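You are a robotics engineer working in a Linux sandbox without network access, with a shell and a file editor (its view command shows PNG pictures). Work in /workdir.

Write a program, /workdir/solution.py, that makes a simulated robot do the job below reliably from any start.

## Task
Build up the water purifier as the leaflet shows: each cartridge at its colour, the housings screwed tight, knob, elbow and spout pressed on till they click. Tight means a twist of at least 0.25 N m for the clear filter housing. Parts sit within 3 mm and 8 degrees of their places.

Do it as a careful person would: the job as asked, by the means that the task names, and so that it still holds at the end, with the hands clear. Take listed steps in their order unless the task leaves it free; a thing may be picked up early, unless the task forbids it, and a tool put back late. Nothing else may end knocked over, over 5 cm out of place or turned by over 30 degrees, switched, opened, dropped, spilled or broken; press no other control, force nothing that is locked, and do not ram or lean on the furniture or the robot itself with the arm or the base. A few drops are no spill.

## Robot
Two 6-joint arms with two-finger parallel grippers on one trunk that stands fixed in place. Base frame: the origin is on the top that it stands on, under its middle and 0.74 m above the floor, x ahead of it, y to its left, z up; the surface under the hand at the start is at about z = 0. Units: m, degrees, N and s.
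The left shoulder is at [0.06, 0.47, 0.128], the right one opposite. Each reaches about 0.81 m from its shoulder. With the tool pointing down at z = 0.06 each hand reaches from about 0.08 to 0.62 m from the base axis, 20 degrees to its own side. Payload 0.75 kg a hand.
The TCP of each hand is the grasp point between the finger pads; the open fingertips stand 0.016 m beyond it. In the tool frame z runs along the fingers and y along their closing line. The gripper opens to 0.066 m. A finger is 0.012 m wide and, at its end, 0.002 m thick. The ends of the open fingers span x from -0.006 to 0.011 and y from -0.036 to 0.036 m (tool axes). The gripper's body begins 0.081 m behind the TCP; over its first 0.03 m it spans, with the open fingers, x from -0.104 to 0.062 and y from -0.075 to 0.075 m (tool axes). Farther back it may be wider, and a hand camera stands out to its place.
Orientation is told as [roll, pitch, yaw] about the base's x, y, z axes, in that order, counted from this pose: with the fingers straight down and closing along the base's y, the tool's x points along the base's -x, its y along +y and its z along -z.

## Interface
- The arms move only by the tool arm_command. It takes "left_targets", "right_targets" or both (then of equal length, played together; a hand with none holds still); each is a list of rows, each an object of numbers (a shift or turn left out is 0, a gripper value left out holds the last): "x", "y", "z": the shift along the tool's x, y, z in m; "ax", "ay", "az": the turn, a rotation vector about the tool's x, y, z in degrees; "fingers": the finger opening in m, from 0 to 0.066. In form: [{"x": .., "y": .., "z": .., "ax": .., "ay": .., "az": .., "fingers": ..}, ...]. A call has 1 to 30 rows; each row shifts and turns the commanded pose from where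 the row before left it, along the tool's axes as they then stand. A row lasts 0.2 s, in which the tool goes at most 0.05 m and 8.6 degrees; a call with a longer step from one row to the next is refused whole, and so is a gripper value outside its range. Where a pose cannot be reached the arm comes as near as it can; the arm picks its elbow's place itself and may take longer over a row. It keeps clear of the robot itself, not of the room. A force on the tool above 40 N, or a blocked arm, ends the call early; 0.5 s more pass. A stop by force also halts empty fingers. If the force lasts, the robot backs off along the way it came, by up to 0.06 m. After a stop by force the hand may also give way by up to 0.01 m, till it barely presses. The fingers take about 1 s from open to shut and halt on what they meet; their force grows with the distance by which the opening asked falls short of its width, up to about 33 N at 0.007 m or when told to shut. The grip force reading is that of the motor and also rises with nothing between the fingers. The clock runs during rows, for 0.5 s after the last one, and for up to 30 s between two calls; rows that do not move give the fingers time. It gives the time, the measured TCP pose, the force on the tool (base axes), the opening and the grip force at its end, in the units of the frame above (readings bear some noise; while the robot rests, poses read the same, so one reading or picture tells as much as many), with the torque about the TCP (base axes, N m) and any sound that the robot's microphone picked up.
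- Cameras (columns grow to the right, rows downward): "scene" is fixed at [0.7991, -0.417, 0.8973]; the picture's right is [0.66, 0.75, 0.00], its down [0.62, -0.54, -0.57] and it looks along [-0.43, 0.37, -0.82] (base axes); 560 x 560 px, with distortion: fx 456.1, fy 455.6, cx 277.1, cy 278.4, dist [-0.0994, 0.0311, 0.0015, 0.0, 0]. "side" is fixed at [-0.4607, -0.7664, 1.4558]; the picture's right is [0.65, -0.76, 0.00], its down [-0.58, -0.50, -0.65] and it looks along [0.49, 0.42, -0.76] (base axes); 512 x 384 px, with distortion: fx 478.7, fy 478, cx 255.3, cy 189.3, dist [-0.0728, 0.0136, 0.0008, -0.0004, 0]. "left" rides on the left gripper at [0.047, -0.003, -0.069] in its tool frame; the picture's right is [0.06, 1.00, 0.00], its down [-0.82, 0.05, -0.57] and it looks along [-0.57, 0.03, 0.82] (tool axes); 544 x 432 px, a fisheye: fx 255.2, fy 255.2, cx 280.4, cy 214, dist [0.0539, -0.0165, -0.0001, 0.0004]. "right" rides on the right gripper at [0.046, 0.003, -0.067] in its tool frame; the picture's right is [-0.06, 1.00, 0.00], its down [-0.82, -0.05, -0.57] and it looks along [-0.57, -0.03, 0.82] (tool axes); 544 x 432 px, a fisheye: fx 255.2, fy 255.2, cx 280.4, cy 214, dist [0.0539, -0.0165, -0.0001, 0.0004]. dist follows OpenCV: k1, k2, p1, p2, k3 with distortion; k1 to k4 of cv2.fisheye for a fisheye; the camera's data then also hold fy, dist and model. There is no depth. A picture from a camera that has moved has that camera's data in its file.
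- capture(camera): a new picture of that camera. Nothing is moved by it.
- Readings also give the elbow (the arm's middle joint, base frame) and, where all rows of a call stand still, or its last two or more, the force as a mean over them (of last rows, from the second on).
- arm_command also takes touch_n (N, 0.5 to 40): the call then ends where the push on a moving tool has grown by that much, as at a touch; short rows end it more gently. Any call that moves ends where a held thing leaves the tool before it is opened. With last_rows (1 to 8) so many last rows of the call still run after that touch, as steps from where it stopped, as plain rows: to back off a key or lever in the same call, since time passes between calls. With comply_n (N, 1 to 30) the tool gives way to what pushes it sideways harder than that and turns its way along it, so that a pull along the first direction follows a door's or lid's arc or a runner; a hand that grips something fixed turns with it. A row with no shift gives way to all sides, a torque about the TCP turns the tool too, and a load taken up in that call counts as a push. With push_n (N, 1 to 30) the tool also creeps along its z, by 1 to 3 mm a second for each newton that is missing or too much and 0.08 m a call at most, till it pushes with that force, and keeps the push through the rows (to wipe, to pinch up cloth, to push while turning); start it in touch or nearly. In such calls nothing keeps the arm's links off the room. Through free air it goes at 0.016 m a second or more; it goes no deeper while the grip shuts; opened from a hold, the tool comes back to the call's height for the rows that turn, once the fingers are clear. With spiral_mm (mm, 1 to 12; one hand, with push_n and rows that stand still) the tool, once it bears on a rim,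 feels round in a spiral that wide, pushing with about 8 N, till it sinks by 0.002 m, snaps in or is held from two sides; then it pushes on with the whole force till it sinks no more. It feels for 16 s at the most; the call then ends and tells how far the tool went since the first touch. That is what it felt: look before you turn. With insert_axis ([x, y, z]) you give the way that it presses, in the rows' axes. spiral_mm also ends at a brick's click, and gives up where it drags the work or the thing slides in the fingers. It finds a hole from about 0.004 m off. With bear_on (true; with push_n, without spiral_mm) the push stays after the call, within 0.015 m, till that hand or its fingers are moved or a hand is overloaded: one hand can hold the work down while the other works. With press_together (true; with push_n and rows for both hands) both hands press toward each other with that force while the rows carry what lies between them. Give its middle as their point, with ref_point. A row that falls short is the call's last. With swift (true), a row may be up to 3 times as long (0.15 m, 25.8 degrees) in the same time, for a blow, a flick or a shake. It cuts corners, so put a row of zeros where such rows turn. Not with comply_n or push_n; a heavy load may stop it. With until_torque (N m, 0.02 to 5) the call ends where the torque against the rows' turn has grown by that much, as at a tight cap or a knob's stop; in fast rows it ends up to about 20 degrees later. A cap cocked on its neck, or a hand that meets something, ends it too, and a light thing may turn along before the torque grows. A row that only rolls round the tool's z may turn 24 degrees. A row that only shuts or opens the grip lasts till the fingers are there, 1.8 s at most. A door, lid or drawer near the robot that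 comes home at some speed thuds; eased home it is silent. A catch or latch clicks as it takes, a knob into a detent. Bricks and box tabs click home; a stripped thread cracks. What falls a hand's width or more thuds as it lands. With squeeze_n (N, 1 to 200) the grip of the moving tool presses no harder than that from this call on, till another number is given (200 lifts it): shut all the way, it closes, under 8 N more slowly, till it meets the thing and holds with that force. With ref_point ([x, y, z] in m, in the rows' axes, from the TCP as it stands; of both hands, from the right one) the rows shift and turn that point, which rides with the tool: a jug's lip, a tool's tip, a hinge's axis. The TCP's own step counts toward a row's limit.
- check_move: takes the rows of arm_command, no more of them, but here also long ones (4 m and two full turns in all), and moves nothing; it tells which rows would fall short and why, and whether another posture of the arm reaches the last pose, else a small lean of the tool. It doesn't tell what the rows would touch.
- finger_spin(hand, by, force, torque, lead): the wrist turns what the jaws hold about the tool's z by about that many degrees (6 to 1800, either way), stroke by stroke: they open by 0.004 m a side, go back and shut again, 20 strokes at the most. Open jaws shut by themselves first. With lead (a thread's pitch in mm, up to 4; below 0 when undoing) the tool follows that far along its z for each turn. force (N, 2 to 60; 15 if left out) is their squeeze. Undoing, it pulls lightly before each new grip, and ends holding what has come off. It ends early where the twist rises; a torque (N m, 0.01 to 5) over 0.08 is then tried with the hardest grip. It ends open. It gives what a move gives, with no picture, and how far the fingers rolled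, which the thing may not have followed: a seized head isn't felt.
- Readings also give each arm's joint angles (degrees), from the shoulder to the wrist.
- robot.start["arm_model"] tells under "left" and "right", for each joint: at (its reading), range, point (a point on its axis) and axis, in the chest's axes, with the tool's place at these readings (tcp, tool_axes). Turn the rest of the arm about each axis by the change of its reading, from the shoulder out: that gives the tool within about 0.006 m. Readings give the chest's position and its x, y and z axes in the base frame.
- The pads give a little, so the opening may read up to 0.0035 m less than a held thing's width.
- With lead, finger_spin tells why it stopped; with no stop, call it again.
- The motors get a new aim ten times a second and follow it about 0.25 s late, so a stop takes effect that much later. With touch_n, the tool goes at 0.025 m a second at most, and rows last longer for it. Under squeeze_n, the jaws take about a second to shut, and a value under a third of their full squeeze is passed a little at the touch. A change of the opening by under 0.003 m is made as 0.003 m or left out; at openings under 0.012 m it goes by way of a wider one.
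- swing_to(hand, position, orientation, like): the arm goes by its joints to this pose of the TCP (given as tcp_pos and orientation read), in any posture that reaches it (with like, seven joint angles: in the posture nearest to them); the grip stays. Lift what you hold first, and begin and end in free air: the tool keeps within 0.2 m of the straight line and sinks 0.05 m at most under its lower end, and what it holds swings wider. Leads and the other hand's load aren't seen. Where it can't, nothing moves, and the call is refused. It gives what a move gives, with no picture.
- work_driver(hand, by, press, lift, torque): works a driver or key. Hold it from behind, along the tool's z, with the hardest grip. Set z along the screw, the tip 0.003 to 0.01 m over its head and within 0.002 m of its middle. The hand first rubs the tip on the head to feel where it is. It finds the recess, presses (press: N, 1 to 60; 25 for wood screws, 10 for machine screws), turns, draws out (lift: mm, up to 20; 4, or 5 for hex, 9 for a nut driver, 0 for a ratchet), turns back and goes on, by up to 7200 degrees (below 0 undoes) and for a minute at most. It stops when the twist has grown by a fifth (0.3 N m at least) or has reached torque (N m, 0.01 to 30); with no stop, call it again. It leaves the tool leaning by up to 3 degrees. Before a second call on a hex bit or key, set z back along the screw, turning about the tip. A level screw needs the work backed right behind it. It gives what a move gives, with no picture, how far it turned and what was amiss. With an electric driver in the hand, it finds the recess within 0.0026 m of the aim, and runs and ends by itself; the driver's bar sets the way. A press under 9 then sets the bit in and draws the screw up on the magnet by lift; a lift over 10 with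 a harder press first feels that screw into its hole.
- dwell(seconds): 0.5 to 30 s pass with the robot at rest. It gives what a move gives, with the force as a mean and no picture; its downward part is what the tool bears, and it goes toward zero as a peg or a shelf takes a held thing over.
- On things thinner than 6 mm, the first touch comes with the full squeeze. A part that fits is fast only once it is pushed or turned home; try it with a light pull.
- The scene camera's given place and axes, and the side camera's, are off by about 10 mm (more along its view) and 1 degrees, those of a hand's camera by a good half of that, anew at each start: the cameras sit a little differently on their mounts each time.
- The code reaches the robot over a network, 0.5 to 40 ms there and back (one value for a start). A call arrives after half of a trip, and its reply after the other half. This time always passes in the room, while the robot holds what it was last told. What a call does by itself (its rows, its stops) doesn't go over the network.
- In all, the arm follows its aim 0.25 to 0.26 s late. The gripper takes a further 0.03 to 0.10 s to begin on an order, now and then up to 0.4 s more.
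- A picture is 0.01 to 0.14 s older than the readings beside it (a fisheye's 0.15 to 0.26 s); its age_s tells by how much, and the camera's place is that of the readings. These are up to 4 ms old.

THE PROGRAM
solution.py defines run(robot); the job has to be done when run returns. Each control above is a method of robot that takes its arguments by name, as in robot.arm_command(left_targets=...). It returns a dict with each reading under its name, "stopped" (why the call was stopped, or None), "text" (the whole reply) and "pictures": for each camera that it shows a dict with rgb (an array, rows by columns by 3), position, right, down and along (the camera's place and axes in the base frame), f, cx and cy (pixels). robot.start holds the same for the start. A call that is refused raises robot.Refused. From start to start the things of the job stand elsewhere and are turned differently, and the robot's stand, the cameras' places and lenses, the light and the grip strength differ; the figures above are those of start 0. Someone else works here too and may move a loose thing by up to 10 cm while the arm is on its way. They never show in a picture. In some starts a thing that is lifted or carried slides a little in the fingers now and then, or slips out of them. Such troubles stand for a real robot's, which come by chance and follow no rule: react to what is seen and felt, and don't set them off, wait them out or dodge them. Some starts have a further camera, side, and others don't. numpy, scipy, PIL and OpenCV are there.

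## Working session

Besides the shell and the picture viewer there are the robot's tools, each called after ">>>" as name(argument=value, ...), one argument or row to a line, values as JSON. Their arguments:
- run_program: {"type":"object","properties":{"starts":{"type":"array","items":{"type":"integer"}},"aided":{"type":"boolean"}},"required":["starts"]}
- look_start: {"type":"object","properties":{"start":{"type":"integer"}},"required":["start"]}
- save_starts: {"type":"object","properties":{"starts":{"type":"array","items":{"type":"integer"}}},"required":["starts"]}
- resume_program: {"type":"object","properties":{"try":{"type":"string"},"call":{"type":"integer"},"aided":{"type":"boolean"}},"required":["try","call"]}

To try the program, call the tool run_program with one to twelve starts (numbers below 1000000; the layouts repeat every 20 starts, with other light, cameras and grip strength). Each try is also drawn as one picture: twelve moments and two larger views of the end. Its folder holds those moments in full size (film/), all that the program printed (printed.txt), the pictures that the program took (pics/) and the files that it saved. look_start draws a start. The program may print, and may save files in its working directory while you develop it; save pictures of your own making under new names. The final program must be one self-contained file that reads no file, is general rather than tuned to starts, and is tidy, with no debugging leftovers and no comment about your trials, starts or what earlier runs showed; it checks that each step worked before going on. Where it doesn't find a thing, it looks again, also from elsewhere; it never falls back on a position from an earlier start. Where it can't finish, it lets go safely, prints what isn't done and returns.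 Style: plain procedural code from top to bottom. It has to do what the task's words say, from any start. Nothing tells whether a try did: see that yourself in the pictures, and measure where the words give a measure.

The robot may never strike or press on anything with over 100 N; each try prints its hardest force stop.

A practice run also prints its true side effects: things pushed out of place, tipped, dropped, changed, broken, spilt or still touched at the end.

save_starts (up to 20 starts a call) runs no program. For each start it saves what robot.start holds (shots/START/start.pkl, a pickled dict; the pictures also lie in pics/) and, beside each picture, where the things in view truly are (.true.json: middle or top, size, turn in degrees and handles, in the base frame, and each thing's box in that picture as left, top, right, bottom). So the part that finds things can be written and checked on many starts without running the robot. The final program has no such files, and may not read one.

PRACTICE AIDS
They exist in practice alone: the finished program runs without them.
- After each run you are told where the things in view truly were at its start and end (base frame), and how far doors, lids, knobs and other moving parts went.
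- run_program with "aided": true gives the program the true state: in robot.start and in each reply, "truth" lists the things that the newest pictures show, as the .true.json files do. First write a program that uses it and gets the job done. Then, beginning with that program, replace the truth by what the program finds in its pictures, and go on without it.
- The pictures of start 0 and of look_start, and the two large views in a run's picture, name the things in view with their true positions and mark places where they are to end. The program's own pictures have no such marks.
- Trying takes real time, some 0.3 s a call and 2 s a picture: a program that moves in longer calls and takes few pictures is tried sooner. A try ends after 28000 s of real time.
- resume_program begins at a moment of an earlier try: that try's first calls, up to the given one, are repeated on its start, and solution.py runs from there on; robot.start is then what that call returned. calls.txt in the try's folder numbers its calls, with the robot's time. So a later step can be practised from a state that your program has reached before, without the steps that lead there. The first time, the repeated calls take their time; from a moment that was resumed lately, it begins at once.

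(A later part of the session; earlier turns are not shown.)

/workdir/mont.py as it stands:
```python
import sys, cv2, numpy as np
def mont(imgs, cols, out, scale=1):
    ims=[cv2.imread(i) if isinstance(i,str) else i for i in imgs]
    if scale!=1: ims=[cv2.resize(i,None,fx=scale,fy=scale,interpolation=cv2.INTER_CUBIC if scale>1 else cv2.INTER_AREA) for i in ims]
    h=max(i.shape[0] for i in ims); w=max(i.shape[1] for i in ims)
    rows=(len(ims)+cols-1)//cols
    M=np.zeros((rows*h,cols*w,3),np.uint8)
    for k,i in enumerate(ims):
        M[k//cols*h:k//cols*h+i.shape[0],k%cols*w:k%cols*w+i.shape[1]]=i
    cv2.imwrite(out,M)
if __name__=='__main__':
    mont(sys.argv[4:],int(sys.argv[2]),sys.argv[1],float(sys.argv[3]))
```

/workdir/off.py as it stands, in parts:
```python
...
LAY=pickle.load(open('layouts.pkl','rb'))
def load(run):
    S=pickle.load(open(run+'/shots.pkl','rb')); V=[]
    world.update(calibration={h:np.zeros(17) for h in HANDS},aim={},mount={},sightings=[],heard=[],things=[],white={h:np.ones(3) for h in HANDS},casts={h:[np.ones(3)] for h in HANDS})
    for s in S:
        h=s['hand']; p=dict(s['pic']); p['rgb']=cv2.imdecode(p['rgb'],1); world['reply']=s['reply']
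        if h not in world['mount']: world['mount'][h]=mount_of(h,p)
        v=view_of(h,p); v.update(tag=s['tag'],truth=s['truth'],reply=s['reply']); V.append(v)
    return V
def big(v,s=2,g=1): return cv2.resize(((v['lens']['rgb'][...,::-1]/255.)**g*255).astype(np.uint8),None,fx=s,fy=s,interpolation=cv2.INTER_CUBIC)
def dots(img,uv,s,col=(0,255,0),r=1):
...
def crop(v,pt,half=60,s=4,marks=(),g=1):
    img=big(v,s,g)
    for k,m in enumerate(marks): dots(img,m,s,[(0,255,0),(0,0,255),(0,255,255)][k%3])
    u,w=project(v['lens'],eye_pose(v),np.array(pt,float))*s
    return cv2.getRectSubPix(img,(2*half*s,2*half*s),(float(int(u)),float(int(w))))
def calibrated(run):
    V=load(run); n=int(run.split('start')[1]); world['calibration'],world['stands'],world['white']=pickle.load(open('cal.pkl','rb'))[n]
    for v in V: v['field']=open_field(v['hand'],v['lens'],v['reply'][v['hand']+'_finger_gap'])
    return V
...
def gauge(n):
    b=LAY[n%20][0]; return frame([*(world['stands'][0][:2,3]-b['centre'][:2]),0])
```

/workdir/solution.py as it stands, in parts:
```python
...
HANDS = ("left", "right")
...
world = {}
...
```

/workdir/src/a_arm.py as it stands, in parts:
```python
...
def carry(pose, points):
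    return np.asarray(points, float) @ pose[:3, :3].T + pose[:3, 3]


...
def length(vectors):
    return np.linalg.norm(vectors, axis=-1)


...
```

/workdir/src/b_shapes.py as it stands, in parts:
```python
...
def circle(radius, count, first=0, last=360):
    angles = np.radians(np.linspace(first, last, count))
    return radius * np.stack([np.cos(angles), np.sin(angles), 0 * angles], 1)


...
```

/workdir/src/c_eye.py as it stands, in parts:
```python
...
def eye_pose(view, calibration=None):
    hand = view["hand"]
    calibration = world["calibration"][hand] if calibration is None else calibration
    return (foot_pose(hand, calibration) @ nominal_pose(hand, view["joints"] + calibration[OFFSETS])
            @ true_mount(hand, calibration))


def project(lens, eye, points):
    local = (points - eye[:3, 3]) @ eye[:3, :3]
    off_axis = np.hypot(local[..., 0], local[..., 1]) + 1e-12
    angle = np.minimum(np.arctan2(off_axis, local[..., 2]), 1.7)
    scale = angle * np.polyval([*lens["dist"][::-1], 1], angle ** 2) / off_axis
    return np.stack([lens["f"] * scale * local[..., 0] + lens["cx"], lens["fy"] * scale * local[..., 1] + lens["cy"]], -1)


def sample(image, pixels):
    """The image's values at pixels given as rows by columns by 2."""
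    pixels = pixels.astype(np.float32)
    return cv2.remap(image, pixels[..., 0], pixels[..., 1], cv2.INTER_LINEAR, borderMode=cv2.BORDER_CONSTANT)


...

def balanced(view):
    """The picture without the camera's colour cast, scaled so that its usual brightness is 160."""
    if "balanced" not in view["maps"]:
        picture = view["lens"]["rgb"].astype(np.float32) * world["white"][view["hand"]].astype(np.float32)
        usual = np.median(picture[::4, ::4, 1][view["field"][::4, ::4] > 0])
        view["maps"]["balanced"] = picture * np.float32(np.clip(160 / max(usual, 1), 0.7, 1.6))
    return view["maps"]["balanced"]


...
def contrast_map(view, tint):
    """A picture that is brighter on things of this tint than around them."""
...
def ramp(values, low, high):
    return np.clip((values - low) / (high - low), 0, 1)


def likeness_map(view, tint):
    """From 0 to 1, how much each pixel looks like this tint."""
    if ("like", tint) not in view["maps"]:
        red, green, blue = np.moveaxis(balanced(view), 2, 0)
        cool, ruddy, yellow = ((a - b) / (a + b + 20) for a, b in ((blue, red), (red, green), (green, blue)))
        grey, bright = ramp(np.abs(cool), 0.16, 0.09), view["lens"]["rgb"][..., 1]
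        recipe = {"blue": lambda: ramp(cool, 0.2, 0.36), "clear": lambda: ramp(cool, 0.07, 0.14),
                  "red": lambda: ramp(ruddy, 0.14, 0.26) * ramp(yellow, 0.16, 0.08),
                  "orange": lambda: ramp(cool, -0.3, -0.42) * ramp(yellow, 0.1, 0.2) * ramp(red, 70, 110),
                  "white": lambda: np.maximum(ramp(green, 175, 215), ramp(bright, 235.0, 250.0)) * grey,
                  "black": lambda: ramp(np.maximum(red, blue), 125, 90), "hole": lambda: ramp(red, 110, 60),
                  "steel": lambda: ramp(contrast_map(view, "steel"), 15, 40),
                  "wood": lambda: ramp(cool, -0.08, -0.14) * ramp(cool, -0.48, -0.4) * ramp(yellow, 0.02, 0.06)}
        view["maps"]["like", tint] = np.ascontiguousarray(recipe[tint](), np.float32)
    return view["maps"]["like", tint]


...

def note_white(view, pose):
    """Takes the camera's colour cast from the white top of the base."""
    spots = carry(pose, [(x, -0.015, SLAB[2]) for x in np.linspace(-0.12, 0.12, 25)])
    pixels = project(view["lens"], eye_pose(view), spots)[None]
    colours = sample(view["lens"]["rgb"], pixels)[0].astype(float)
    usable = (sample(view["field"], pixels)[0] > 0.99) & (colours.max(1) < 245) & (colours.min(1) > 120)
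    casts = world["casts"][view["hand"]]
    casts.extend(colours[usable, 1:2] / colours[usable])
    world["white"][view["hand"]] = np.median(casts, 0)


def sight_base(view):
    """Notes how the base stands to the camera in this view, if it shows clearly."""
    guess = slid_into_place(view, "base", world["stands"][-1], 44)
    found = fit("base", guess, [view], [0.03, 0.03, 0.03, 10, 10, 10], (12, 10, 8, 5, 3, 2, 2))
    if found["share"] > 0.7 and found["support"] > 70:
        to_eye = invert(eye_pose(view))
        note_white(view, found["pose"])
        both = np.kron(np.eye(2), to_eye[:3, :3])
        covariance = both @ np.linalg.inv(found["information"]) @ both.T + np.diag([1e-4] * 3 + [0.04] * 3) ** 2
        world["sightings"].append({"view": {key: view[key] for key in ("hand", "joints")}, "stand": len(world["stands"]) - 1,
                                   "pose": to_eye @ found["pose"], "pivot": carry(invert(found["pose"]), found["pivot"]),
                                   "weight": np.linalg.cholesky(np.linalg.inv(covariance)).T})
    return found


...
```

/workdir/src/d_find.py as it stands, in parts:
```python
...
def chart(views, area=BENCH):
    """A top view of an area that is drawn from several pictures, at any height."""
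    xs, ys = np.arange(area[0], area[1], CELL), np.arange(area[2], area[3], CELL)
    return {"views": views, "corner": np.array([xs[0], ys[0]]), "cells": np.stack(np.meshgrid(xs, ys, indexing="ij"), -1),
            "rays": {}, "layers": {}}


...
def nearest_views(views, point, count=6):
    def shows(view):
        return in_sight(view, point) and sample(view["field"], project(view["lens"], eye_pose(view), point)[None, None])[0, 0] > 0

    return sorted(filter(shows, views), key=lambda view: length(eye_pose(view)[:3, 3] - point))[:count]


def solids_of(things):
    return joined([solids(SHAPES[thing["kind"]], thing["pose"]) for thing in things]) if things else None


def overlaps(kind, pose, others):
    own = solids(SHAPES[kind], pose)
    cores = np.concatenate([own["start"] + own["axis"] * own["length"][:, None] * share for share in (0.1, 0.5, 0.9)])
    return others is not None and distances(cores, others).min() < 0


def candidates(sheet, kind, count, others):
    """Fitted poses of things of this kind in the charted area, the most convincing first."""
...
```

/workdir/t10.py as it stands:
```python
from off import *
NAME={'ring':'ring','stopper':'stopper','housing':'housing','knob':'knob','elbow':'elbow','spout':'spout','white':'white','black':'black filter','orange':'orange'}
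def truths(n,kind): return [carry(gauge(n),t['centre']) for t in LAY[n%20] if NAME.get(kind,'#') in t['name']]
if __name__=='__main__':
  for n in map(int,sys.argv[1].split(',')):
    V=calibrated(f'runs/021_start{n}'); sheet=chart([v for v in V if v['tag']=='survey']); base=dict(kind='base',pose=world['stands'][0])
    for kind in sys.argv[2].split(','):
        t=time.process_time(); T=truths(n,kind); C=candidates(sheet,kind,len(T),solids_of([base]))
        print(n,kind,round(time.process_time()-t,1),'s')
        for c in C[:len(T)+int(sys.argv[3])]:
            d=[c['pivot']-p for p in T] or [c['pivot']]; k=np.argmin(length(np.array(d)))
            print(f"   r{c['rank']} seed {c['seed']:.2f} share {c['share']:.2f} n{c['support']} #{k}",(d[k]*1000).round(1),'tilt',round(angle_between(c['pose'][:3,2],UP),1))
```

View /workdir/v/a.png

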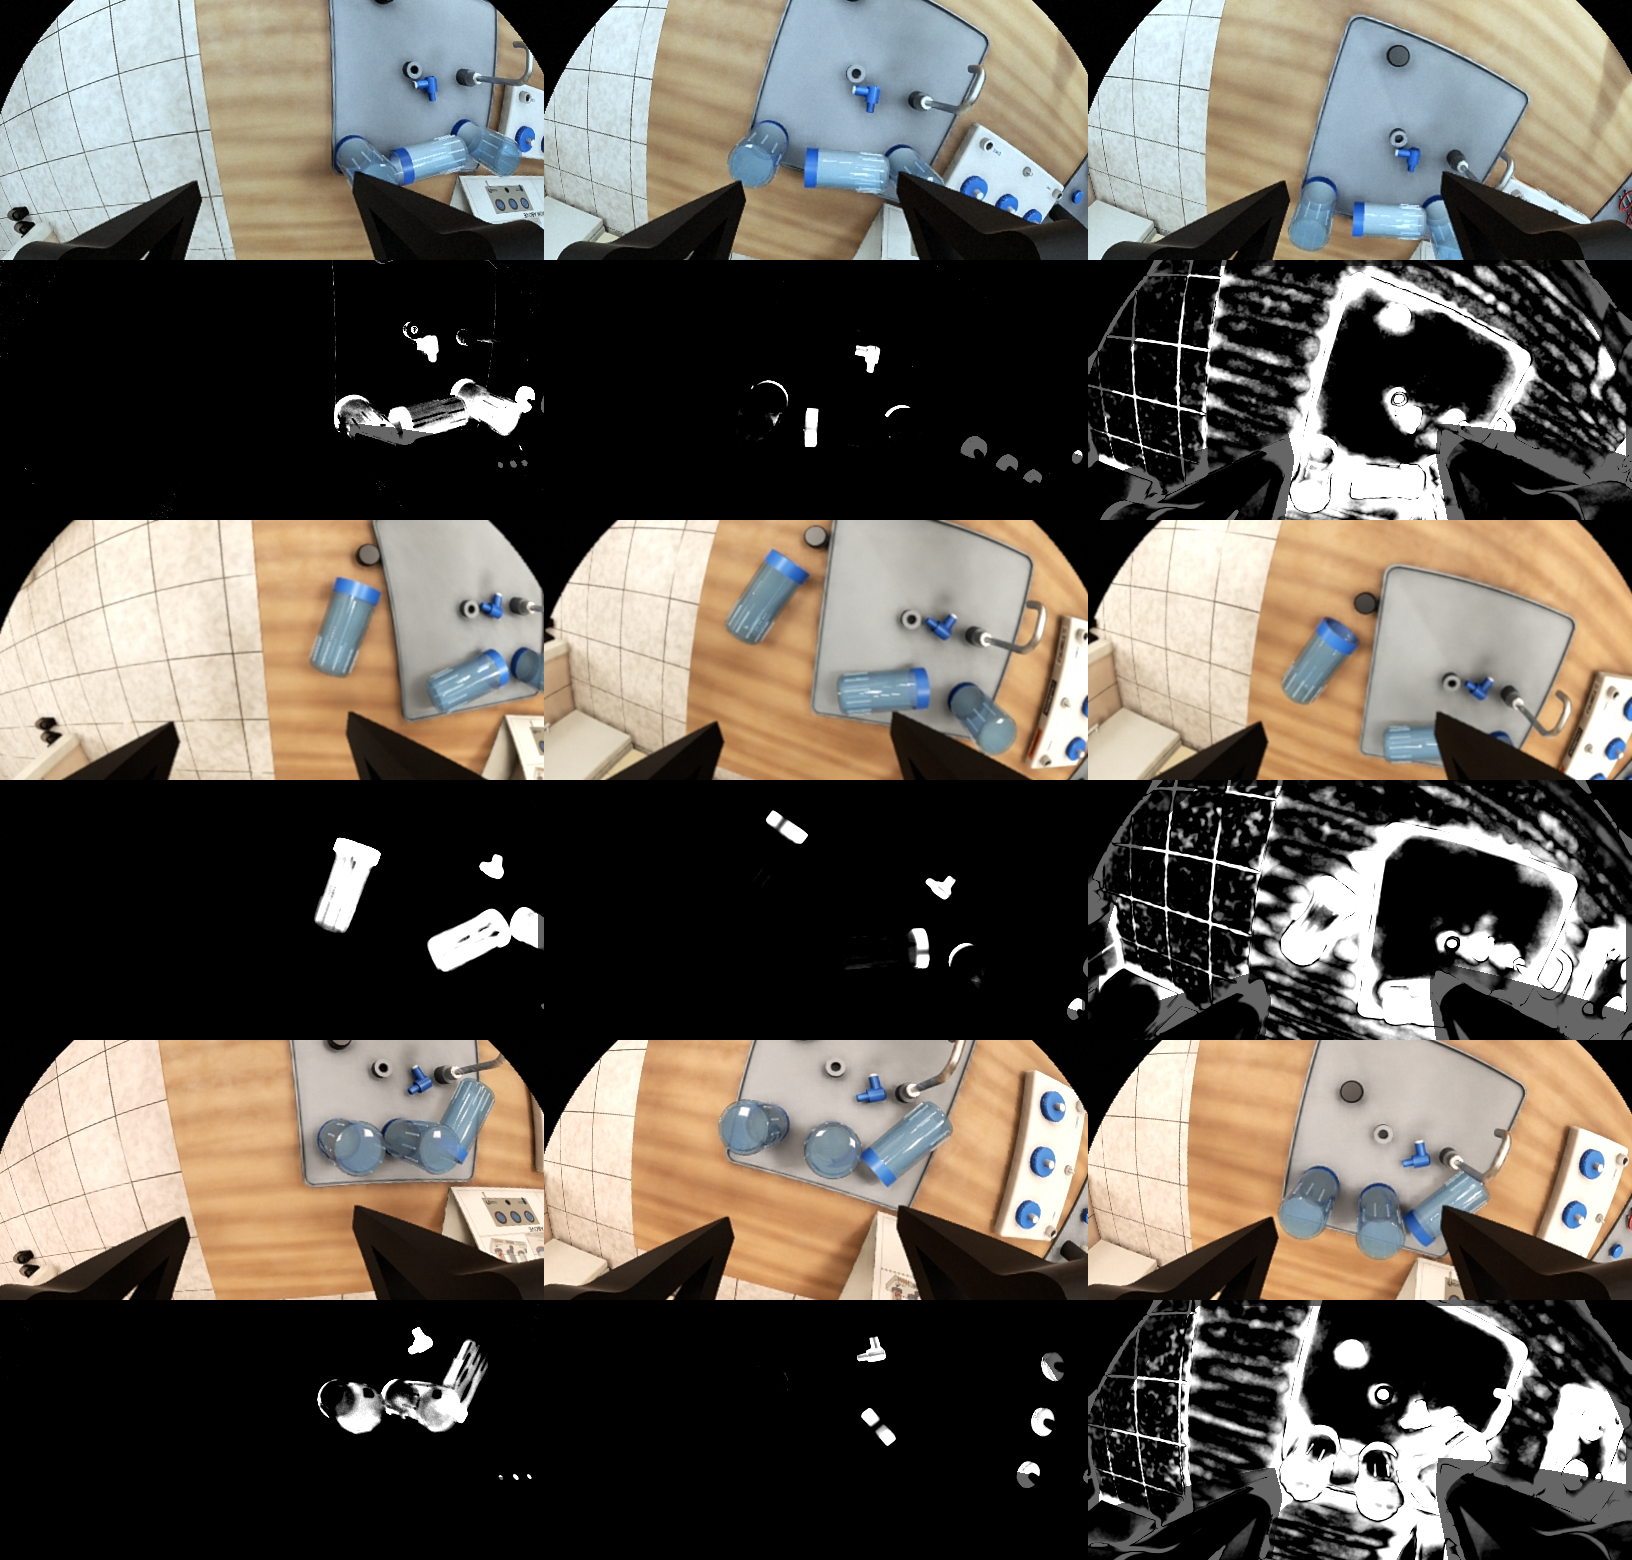

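```bash
cd /workdir && cat > t11.py <<'E'
from t10 import *
for n in (40,45,46,47,48,49,51,54,55,56,58,59):
    V=calibrated(f'runs/021_start{n}'); S=[v for v in V if v['tag']=='survey' and v['hand']=='right']
    H=[];T=[];W=[];Tg=[]
    sp=truths(n,'spout')[0]
    for v in S[:6]:
        b=balanced(v); b=cv2.GaussianBlur(b,(0,0),1); cool=((b[...,2]-b[...,0])/(b[...,2]+b[...,0]+20)); e=eye_pose(v)
        rng=np.random.default_rng(0)
        def samp(P,m):
            uv=project(v['lens'],e,P)[None]; ok=sample(v['field'],uv)[0]>.99; return sample(m,uv)[0][ok]
        for p in truths(n,'housing'): H+=list(samp(p+rng.uniform(-.014,.014,(60,3)),cool))
        P=sp*[1,1,0]+[-.07,-.09,.004]+rng.uniform(-.03,.03,(60,3))*[1,2,0]; T+=list(samp(P,cool)); Tg+=list(samp(P,b[...,1].copy()))
        P=np.array([.2,-.25,0])+rng.uniform(-.02,.02,(60,3))*[.5,2,0]-[.03,0,0]; W+=list(samp(P,cool))
    print(n,world['white']['right'].round(2),'housing',np.percentile(H,[5,25,50,90]),'tray',np.percentile(T,[15,50,85]),np.percentile(Tg,[15,50,85]).round(),'wood',np.percentile(W,[5,50,95]))
E
python3 t11.py
```

```text
40 [1.12 1.   0.95] housing [0.084 0.119 0.156 0.207] tray [0.026 0.031 0.037] [136. 158. 170.] wood [-0.202 -0.18  -0.162]
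45 [1. 1. 1.] housing [0.132 0.185 0.206 0.232] tray [0.038 0.042 0.05 ] [147. 167. 170.] wood [-0.217 -0.179 -0.15 ]
46 [0.98 1.   1.05] housing [0.129 0.161 0.178 0.215] tray [0.014 0.017 0.02 ] [160. 170. 175.] wood [-0.224 -0.191 -0.15 ]
47 [1.   1.   1.04] housing [0.157 0.206 0.223 0.238] tray [0.024 0.027 0.031] [163. 179. 187.] wood [-0.242 -0.196 -0.172]
48 [0.97 1.   1.06] housing [0.128 0.158 0.175 0.203] tray [0.003 0.011 0.016] [134. 161. 173.] wood [-0.249 -0.227 -0.21 ]
49 [0.96 1.   1.05] housing [0.037 0.055 0.085 0.155] tray [-0.011  0.004  0.015] [157. 187. 194.] wood [-0.282 -0.257 -0.216]
51 [1. 1. 1.] housing [0.146 0.201 0.221 0.246] tray [0.057 0.061 0.065] [134. 168. 181.] wood [-0.182 -0.147 -0.119]
54 [1. 1. 1.] housing [0.099 0.128 0.145 0.166] tray [-0.012 -0.009 -0.006] [149. 159. 173.] wood [-0.26  -0.23  -0.173]
55 [1. 1. 1.] housing [0.063 0.087 0.104 0.138] tray [-0.047 -0.044 -0.042] [157. 170. 180.] wood [-0.262 -0.251 -0.234]
56 [0.95 1.   1.02] housing [0.14  0.178 0.199 0.229] tray [0.034 0.038 0.04 ] [164. 178. 194.] wood [-0.244 -0.215 -0.064]
58 [1.   1.   1.04] housing [0.11  0.174 0.196 0.207] tray [0.016 0.019 0.022] [155. 168. 180.] wood [-0.247 -0.207 -0.171]
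59 [0.97 1.   1.02] housing [0.135 0.179 0.198 0.221] tray [0.03  0.032 0.035] [165. 172. 179.] wood [-0.216 -0.17  -0.151]
```

```bash
cd /workdir && python3 - <<'E'
s=open('src/c_eye.py').read()
a=s.index('def note_white'); b=s.index('def sight_base')
s=s[:a]+s[b:]
s=s.replace('''        note_white(view, found["pose"])
''','')
s=s.replace('''def balanced(view):''','''def colour_cast(views):
    """The factors that make the grey trays neutral in a camera's pictures."""
    spots = np.mgrid[0.2:0.55:0.005, -0.5:0.5:0.005, 0:1].reshape(3, 1, -1).T.reshape(1, -1, 3)
    colours = []
    for view in views:
        pixels = project(view["lens"], eye_pose(view), spots)
        colours.append(sample(view["lens"]["rgb"], pixels)[sample(view["field"], pixels) > 0.99])
    colours = np.concatenate(colours).astype(float)
    red, green, blue = colours.T
    grey = colours[(np.abs(blue - red) < 0.14 * (blue + red)) & (green > 80) & (colours.max(1) < 235)]
    return np.median(grey[:, 1:2] / grey, 0) if len(grey) > 200 else np.ones(3)


def balanced(view):''')
s=s.replace('"clear": lambda: ramp(cool, 0.07, 0.14)','"clear": lambda: ramp(cool, 0.035, 0.09)')
s=s.replace('"blue": lambda: ramp(cool, 0.2, 0.36)','"blue": lambda: ramp(cool, 0.19, 0.33)')
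s=s.replace('''"steel": lambda: ramp(contrast_map(view, "steel"), 15, 40),''','''"steel": lambda: ramp(contrast_map(view, "steel"), 30, 52) * ramp(cool, 0.2, 0.1),''')
s=s.replace('''ramp(cool, -0.08, -0.14) * ramp(cool, -0.48, -0.4) * ramp(yellow, 0.02, 0.06)''','''ramp(cool, -0.11, -0.16) * ramp(cool, -0.5, -0.42) * ramp(yellow, 0.02, 0.06)''')
open('src/c_eye.py','w').write(s)
s=open('off.py').read()
s=s.replace('''truth=s['truth'],reply=s['reply']); V.append(v)
    return V''','''truth=s['truth'],reply=s['reply']); V.append(v)
    world['white']={h:colour_cast([v for v in V if v['hand']==h and v['tag']=='survey']) for h in HANDS}
    return V''')
open('off.py','w').write(s)
E
python3 t8.py; python3 t11.py
```

```text
43 20 0.96 rms 0.73 max 2.2 base err [5.7 2.1] 0.0 0.8 1.0
    (array([1.04, 1.  , 0.97]), 1) (array([1.05, 1.  , 0.95]), 1)
40 20 0.93 rms 0.68 max 1.7 base err [3.6 1.5] 0.3 0.8 0.9
    (array([0.97, 1.  , 0.98]), 1) (array([1.15, 1.  , 0.91]), 1)
45 20 0.98 rms 0.76 max 2.1 base err [ 2.4 -0.9] 0.0 0.8 1.1
    (array([1.05, 1.  , 0.96]), 1) (array([1.05, 1.  , 0.97]), 1)
46 20 0.95 rms 0.79 max 2.0 base err [1.8 0.3] 0.0 0.8 1.2
    (array([1.12, 1.  , 0.95]), 1) (array([1.01, 1.  , 1.03]), 1)
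47 20 0.96 rms 0.73 max 2.1 base err [ 1.8 -1.4] 0.2 0.8 1.1
    (array([1.01, 1.  , 1.02]), 1) (array([1.03, 1.  , 1.01]), 1)
48 20 0.96 rms 0.98 max 4.5 base err [-2.3  0.4] 0.2 0.7 1.1
    (array([1.  , 1.  , 1.02]), 1) (array([0.99, 1.  , 1.04]), 1)
49 20 0.89 rms 0.93 max 3.5 base err [5.7 4.5] 0.2 0.7 1.1
    (array([0.96, 1.  , 1.06]), 1) (array([0.96, 1.  , 1.05]), 1)
51 20 0.98 rms 1.03 max 4.3 base err [-4.2  0.8] -0.7 0.9 1.4
    (array([1.06, 1.  , 0.95]), 1) (array([1.07, 1.  , 0.94]), 1)
54 20 0.95 rms 0.88 max 3.0 base err [ 4.3 -1.5] -0.8 0.8 1.0
    (array([0.98, 1.  , 1.01]), 1) (array([1.01, 1.  , 1.02]), 1)
55 20 0.97 rms 0.9 max 2.4 base err [-4.  -1.7] -0.3 0.7 1.0
    (array([0.96, 1.  , 1.03]), 1) (array([0.95, 1.  , 1.04]), 1)
56 20 0.93 rms 0.91 max 2.3 base err [8.5 2.7] -0.0 0.8 0.9
    (array([1.01, 1.  , 0.99]), 1) (array([0.99, 1.  , 0.98]), 1)
58 20 0.94 rms 0.87 max 2.8 base err [-1.2 -3.1] -0.3 0.8 1.0
    (array([0.97, 1.  , 1.04]), 1) (array([1.01, 1.  , 1.01]), 1)
59 20 0.94 rms 0.67 max 2.1 base err [-4.4 -0.4] -0.0 0.6 0.9
    (array([1.  , 1.  , 0.99]), 1) (array([1.  , 1.  , 0.98]), 1)
40 [1.15 1.   0.91] housing [0.053 0.089 0.127 0.178] tray [-0.005  0.     0.007] [136. 158. 170.] wood [-0.232 -0.21  -0.192]
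45 [1.05 1.   0.97] housing [0.09  0.144 0.165 0.192] tray [-0.004 -0.001  0.008] [147. 167. 170.] wood [-0.256 -0.22  -0.191]
46 [1.01 1.   1.03] housing [0.112 0.144 0.161 0.199] tray [-0.004 -0.001  0.002] [160. 170. 175.] wood [-0.24  -0.208 -0.167]
47 [1.03 1.   1.01] housing [0.131 0.18  0.197 0.213] tray [-0.003 -0.     0.004] [163. 179. 187.] wood [-0.267 -0.222 -0.198]
48 [0.99 1.   1.04] housing [0.112 0.143 0.159 0.187] tray [-0.013 -0.006 -0.   ] [133. 161. 173.] wood [-0.264 -0.243 -0.226]
49 [0.96 1.   1.05] housing [0.036 0.054 0.084 0.154] tray [-0.012  0.003  0.014] [157. 187. 194.] wood [-0.282 -0.257 -0.217]
51 [1.07 1.   0.94] housing [0.084 0.141 0.161 0.187] tray [-0.006 -0.003  0.002] [134. 168. 181.] wood [-0.243 -0.208 -0.181]
54 [1.01 1.   1.02] housing [0.106 0.135 0.152 0.174] tray [-0.005 -0.001  0.002] [149. 159. 173.] wood [-0.253 -0.223 -0.165]
55 [0.95 1.   1.04] housing [0.103 0.127 0.145 0.178] tray [-0.005 -0.002  0.   ] [157. 170. 180.] wood [-0.222 -0.211 -0.194]
56 [0.99 1.   0.98] housing [0.105 0.143 0.164 0.195] tray [-0.003  0.     0.003] [164. 178. 194.] wood [-0.278 -0.25  -0.1  ]
58 [1.01 1.   1.01] housing [0.092 0.156 0.178 0.189] tray [-0.003  0.     0.003] [155. 168. 180.] wood [-0.264 -0.225 -0.189]
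59 [1.   1.   0.98] housing [0.099 0.145 0.164 0.187] tray [-0.006 -0.004 -0.001] [165. 172. 179.] wood [-0.249 -0.205 -0.185]
```

```bash
cd /workdir && cat > t10.py <<'E'
from off import *
NAME={'ring':'ring','stopper':'stopper','housing':'housing','knob':'knob','elbow':'elbow','spout':'spout','white':'white','black':'black filter','orange':'orange'}
ALL=[40,45,46,47,48,49,51,54,55,56,58,59]
def truths(n,kind): return [carry(gauge(n),t['centre']) for t in LAY[n%20] if NAME.get(kind,'#') in t['name']]
if __name__=='__main__':
  for n in (ALL if sys.argv[1]=='all' else map(int,sys.argv[1].split(','))):
    V=calibrated(f'runs/021_start{n}'); sheet=chart([v for v in V if v['tag']=='survey']); known=[dict(kind='base',pose=world['stands'][0])]
    line=f'{n}'; t=time.process_time()
    for kind in sys.argv[2].split(','):
        T=truths(n,kind); C=candidates(sheet,kind,len(T),solids_of(known)); got=[]
        for c in C:
            if not overlaps(kind,c['pose'],solids_of(got)): got.append(c)
        line+=f' |{kind[:3]}'
        for i,c in enumerate(got[:len(T)+1]):
            d=min(length(c['pivot']-p) for p in T)*1000
            line+=f" {'/' if i==len(T) else ''}r{c['rank']}:{c['seed']*100:.0f}x{c['share']*100:.0f}"+(f"!!{d:.0f}" if d>5 and i<len(T) else '')
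        known+=got[:len(T)]
    print(line,f'{time.process_time()-t:.0f}s',flush=True)
E
(python3 t10.py 40,45,46,47,48,49 housing,orange,white,black,ring,stopper,elbow,knob,spout > v/o1 &  python3 t10.py 51,54,55,56,58,59 housing,orange,white,black,ring,stopper,elbow,knob,spout > v/o2; wait; cat v/o1 v/o2)
```

```text
40 |hou r1:57x62 r0:36x57 r0:35x52 /r0:28x12 |ora r0:57x92 /r0:29x82 |whi r0:52x76 /r1:29x41 |bla r0:58x97 /r0:33x24 |rin r0:92x100 r0:92x100 r0:90x99 /r2:28x77 |sto r3:90x98!!7 r0:86x100 r3:83x92!!8 /r1:66x62 |elb r2:85x85 |kno r0:82x100 /r0:53x74 |spo r0:46x44 /r2:52x31 16s
45 |hou r1:72x77 r1:67x65 r1:64x63 /r0:24x13 |ora r0:60x92 /r0:26x73 |whi r0:31x65 /r1:28x48 |bla r0:51x97 /r0:27x22 |rin r0:93x99 r0:92x100 r0:91x100 /r2:20x36 |sto r3:95x100!!6 r3:86x98!!7 r1:77x77 /r1:53x100 |elb r2:89x82 |kno r0:66x80 /r0:49x41 |spo r1:51x28!!514 /r1:54x17 14s
46 |hou r1:72x68 r1:66x68 r0:36x62 /r0:33x17 |ora r0:56x89 /r0:30x63 |whi r0:51x55 /r1:28x33 |bla r0:59x98 /r0:26x20 |rin r0:88x100 r0:88x100 r0:87x100 /r2:36x27 |sto r3:92x97!!7 r0:69x100 r0:65x97 /r2:55x100 |elb r2:82x94 |kno r0:78x99 /r0:55x71 |spo r0:48x48 /r2:53x30 14s
47 |hou r1:74x70 r1:68x55 r0:35x56 /r0:31x21 |ora r0:62x82 /r0:27x77 |whi r0:49x71 /r1:31x39 |bla r0:55x98 /r0:35x23 |rin r0:93x100 r0:93x100 r0:92x95 /r2:28x38 |sto r3:92x100!!6 r3:89x100!!6 r0:87x100 /r2:61x79 |elb r0:74x69 /r1:48x46 |kno r0:77x85 /r0:48x71 |spo r2:53x36!!574 /r2:60x21 14s
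48 |hou r1:71x68 r1:62x71 r0:37x55 /r0:30x15 |ora r0:62x95 /r0:30x42 |whi r0:49x64 /r1:30x33 |bla r0:52x98 /r0:28x34 |rin r0:93x100 r0:91x91 r0:92x89 /r2:25x31 |sto r3:91x100!!6 r0:80x100 r3:78x93!!7 /r2:56x100 |elb r2:80x85 /r2:47x31 |kno r0:56x76 /r0:54x70 |spo r0:47x48 /r1:52x26 14s
49 |hou r1:68x61 r0:26x51 r0:23x38 /r0:26x11 |ora r0:34x71 /r0:25x73 |whi r0:40x75 /r1:29x40 |bla r0:53x91 /r1:25x23 |rin r0:89x100 r0:90x98 r0:91x96!!5 /r2:26x15 |sto r3:92x98!!8 r3:96x91!!8 r0:91x95!!5 /r2:63x64 |elb r2:80x89 |kno r0:68x97 /r1:64x36 |spo r1:51x27!!621 /r1:52x25 15s
51 |hou r1:67x67 r1:52x53 r0:32x42 /r0:28x18 |ora r0:59x95 /r0:30x74 |whi r0:60x67 /r1:33x51 |bla r0:60x96 /r0:29x34 |rin r0:90x100 r0:91x98 r0:91x97 /r2:36x21 |sto r0:83x100 r3:84x99!!7 r0:72x100 /r1:56x100 |elb r2:82x87 |kno r0:56x99 /r1:53x59 |spo r0:44x40 /r2:52x32 16s
54 |hou r1:59x79 r0:37x57 r0:35x56 /r0:26x20 |ora r0:54x87 /r0:27x74 |whi r0:47x81 /r1:32x34 |bla r0:57x95 /r0:25x38 |rin r0:91x100 r0:91x99 r0:90x99 /r2:36x28 |sto r3:93x99!!7 r3:89x100!!7 r0:83x100 /r3:62x100 |elb r2:75x89 |kno r1:54x44!!1003 /r1:56x39 |spo r2:54x35!!576 /r1:52x21 14s
55 |hou r1:63x54 r0:34x54 r0:33x49 /r0:23x17 |ora r0:58x94 /r0:28x73 |whi r0:47x67 /r1:30x37 |bla r0:58x96 /r0:38x23 |rin r0:90x100 r0:91x94 r0:90x93 /r2:39x32 |sto r0:80x100 r0:76x100 r0:76x100 /r1:77x41 |elb r2:83x92 |kno r0:85x98 /r0:48x66 |spo r2:54x33!!575 /r2:56x29 14s
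56 |hou r1:70x60 r0:35x51 r0:33x50 /r0:25x19 |ora r0:69x79 /r0:25x39 |whi r0:52x74 /r1:32x36 |bla r0:53x92 /r0:35x28 |rin r0:93x100 r0:90x93 r0:89x94 /r2:35x20 |sto r3:95x100!!5 r0:83x96 r0:92x84 /r2:51x80 |elb r2:82x75 |kno r0:77x100 /r1:59x41 |spo r2:52x32!!574 /r1:53x26 14s
58 |hou r1:75x61 r1:64x64 r1:59x56!!12 /r0:34x14 |ora r0:38x77!!195 /r0:26x57 |whi r0:52x75 /r1:28x45 |bla r0:26x34!!352 /r0:25x33 |rin r0:87x100 r0:85x100 r0:82x99 /r2:32x23 |sto r3:84x100!!6 r3:84x99!!6 r3:80x99!!7 /r2:57x100 |elb r2:84x89!!5 |kno r0:82x90!!6 /r0:49x73 |spo r1:55x27!!110 /r2:52x28 14s
59 |hou r1:69x69 r1:57x61 r0:31x49 /r0:29x12 |ora r0:64x93 /r0:26x83 |whi r0:38x67 /r1:32x36 |bla r0:56x98 /r0:31x19 |rin r0:93x100 r0:92x100 r0:90x98 /r2:28x40 |sto r3:87x100!!7 r3:89x98!!8 r0:85x100 /r1:58x79 |elb r2:89x92 |kno r0:70x89 /r0:56x55 |spo r2:54x35!!575 /r2:51x29 14s
```

```bash
cd /workdir && cat > t11.py <<'E'
from t10 import *
ims=[]
for n,kind,tint in ((58,'orange','orange'),(49,'orange','orange'),(45,'white','white'),(54,'knob','black'),(48,'knob','black'),(51,'knob','black'),(49,'housing','clear')):
    V=calibrated(f'runs/021_start{n}'); S=[v for v in V if v['tag']=='survey']; p=truths(n,kind)[0]
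    vs=nearest_views(S,p,4); print(n,kind,len(vs))
    row=[]
    for v in vs:
        row.append(crop(v,p,45,2))
        u=project(v['lens'],eye_pose(v),p); m=cv2.getRectSubPix(likeness_map(v,tint),(90,90),tuple(map(float,u)))
        row.append(cv2.cvtColor(cv2.resize((m*255).astype(np.uint8),(180,180)),cv2.COLOR_GRAY2BGR))
    ims+=row+[np.zeros((180,180,3),np.uint8)]*(8-len(row))
mont(ims,8,'v/a.png')
E
python3 t11.py
```

```text
58 orange 4
49 orange 4
45 white 4
54 knob 1
48 knob 4
51 knob 4
49 housing 4
```

View /workdir/v/a.png

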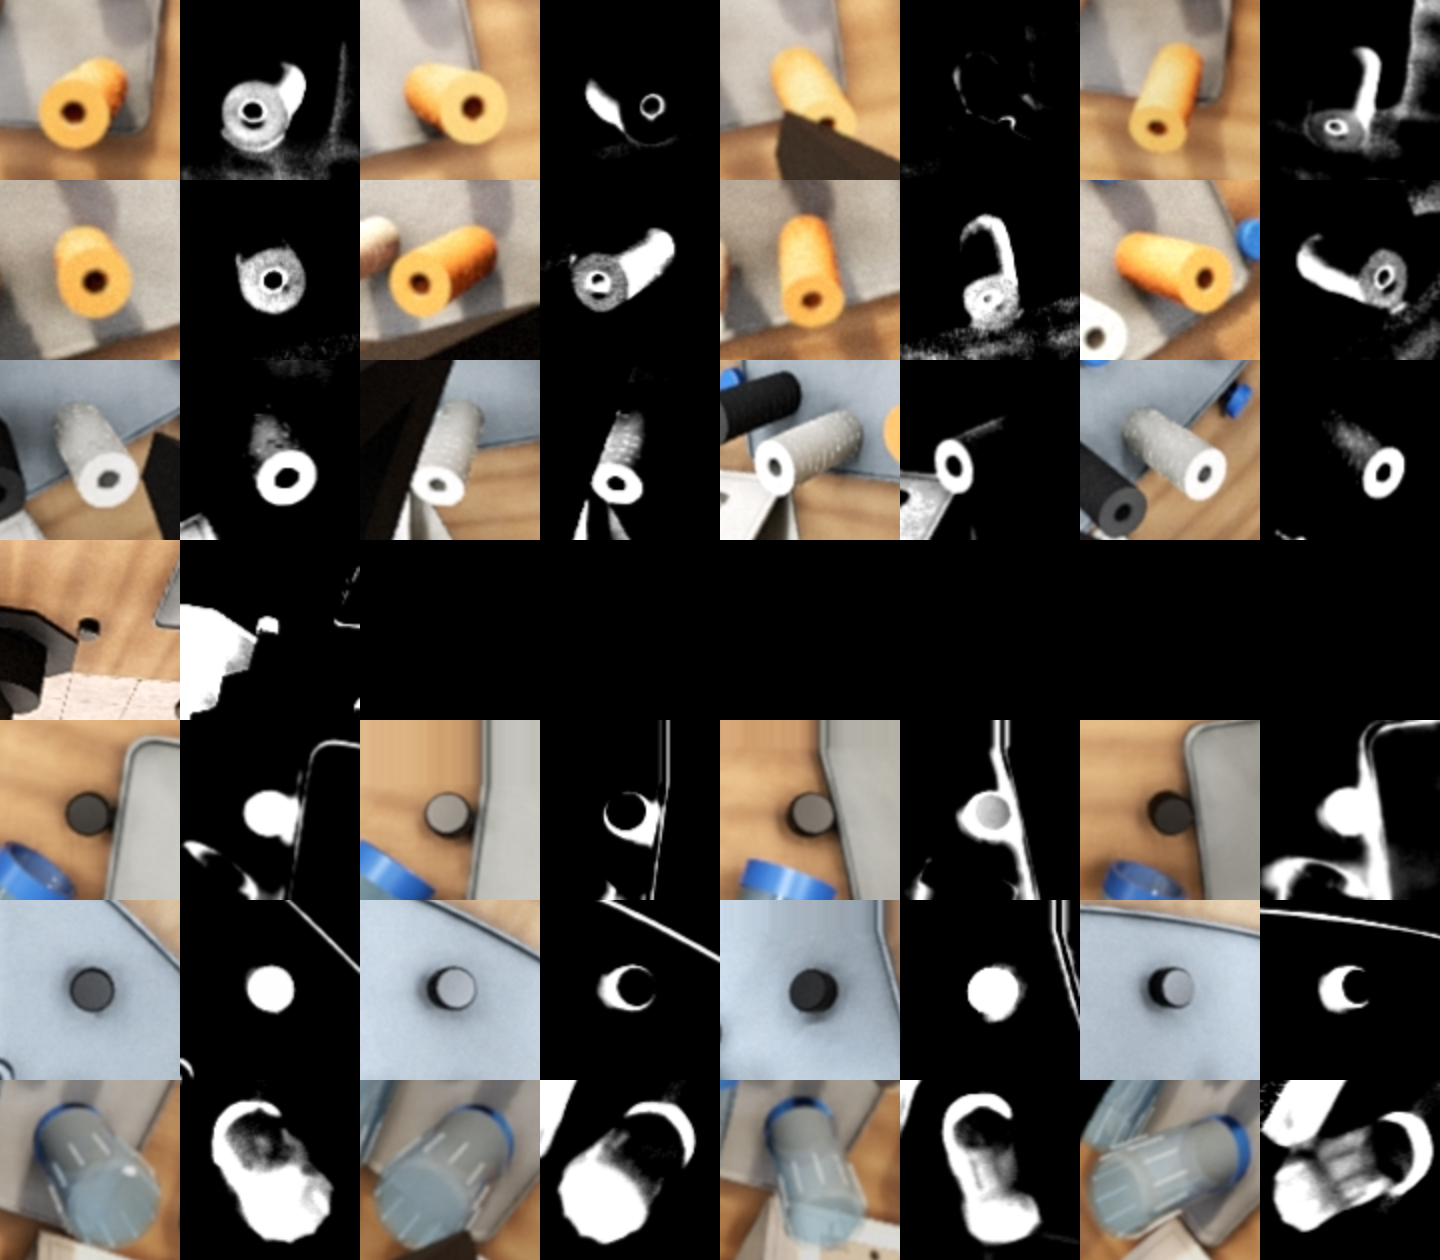

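```bash
cd /workdir && cat > t11.py <<'E'
from t10 import *
for n in ALL:
    V=calibrated(f'runs/021_start{n}'); S=[v for v in V if v['tag']=='survey' and v['hand']=='left']
    p=truths(n,'orange')[0]; O=[];Sd=[];W=[]
    for v in nearest_views(S,p,5):
        b=cv2.GaussianBlur(balanced(v),(0,0),.7); e=eye_pose(v)
        def samp(P):
            uv=project(v['lens'],e,P)[None]; ok=sample(v['field'],uv)[0]>.99; return sample(b,uv)[0][ok]
        O+=list(samp(p+[0,0,.0425]+circle(.013,20))); Sd+=list(samp(p+circle(.008,20)-[0,0,.015]))
        P=np.mgrid[.15:.6:.01,0:.58:.01,0:1].reshape(3,-1).T; c=samp(P); cool=(c[:,2]-c[:,0])/(c[:,2]+c[:,0]+20); W+=list(c[cool<-.12])
    O,Sd,W=map(np.array,(O,Sd,W))
    f=lambda c:c[:,0]-c[:,2]; g=lambda c:(c[:,0]-c[:,2])/(c[:,0]+c[:,2]+20); h=lambda c:(c[:,0]-c[:,2])/(c[:,0]+c[:,2]+250)
    print(n,np.median(O,0).round(),np.median(W,0).round(),*[np.r_[np.percentile(k(O),[10,50]),np.percentile(k(Sd),[20,50]),np.percentile(k(W),[50,90])].round(r) for k,r in((f,0),(g,2),(h,2))])
E
python3 t11.py
```

```text
40 [228. 180.  92.] [192. 145. 105.] [134. 140. 133. 150.  80.  92.] [0.39 0.41 0.58 0.63 0.25 0.34] [0.23 0.24 0.3  0.32 0.14 0.18]
45 [237. 166.  86.] [179. 133.  96.] [129. 155. 138. 149.  74.  90.] [0.38 0.44 0.56 0.58 0.26 0.34] [0.23 0.27 0.29 0.3  0.14 0.17]
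46 [227. 169.  91.] [179. 141. 101.] [123. 130. 115. 135.  72.  84.] [0.35 0.39 0.46 0.57 0.25 0.32] [0.21 0.23 0.23 0.28 0.14 0.16]
47 [247. 172.  84.] [186. 136.  94.] [142. 167. 141. 153.  87. 100.] [0.41 0.46 0.57 0.62 0.3  0.36] [0.25 0.28 0.31 0.32 0.16 0.19]
48 [243. 164.  86.] [187. 138.  96.] [131. 154. 126. 154.  85.  99.] [0.4  0.45 0.6  0.63 0.29 0.38] [0.24 0.27 0.29 0.31 0.16 0.19]
49 [253. 199. 105.] [170. 123.  89.] [127. 145.  83. 132.  74. 104.] [0.36 0.38 0.21 0.39 0.28 0.36] [0.22 0.23 0.13 0.24 0.15 0.19]
51 [232. 169.  88.] [183. 140. 101.] [129. 148. 128. 144.  75.  88.] [0.4  0.42 0.55 0.6  0.26 0.33] [0.23 0.25 0.28 0.3  0.14 0.17]
54 [227. 165.  83.] [182. 137.  97.] [118. 142. 141. 157.  76.  90.] [0.39 0.42 0.48 0.53 0.26 0.35] [0.23 0.25 0.27 0.3  0.14 0.18]
55 [234. 178.  92.] [175. 131.  92.] [132. 144. 130. 144.  77.  91.] [0.38 0.41 0.43 0.61 0.28 0.36] [0.23 0.25 0.25 0.31 0.15 0.18]
56 [251. 166.  79.] [179. 128.  88.] [159. 182. 113. 160.  85. 102.] [0.46 0.5  0.54 0.65 0.31 0.36] [0.28 0.31 0.28 0.33 0.16 0.19]
58 [224. 185. 107.] [174. 134.  95.] [ 93. 114.  61.  88.  74.  90.] [0.25 0.33 0.15 0.23 0.26 0.33] [0.15 0.2  0.1  0.14 0.14 0.17]
59 [218. 162.  82.] [179. 135.  97.] [122. 139. 124. 137.  77.  88.] [0.37 0.43 0.5  0.61 0.27 0.33] [0.22 0.25 0.28 0.3  0.15 0.17]
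```

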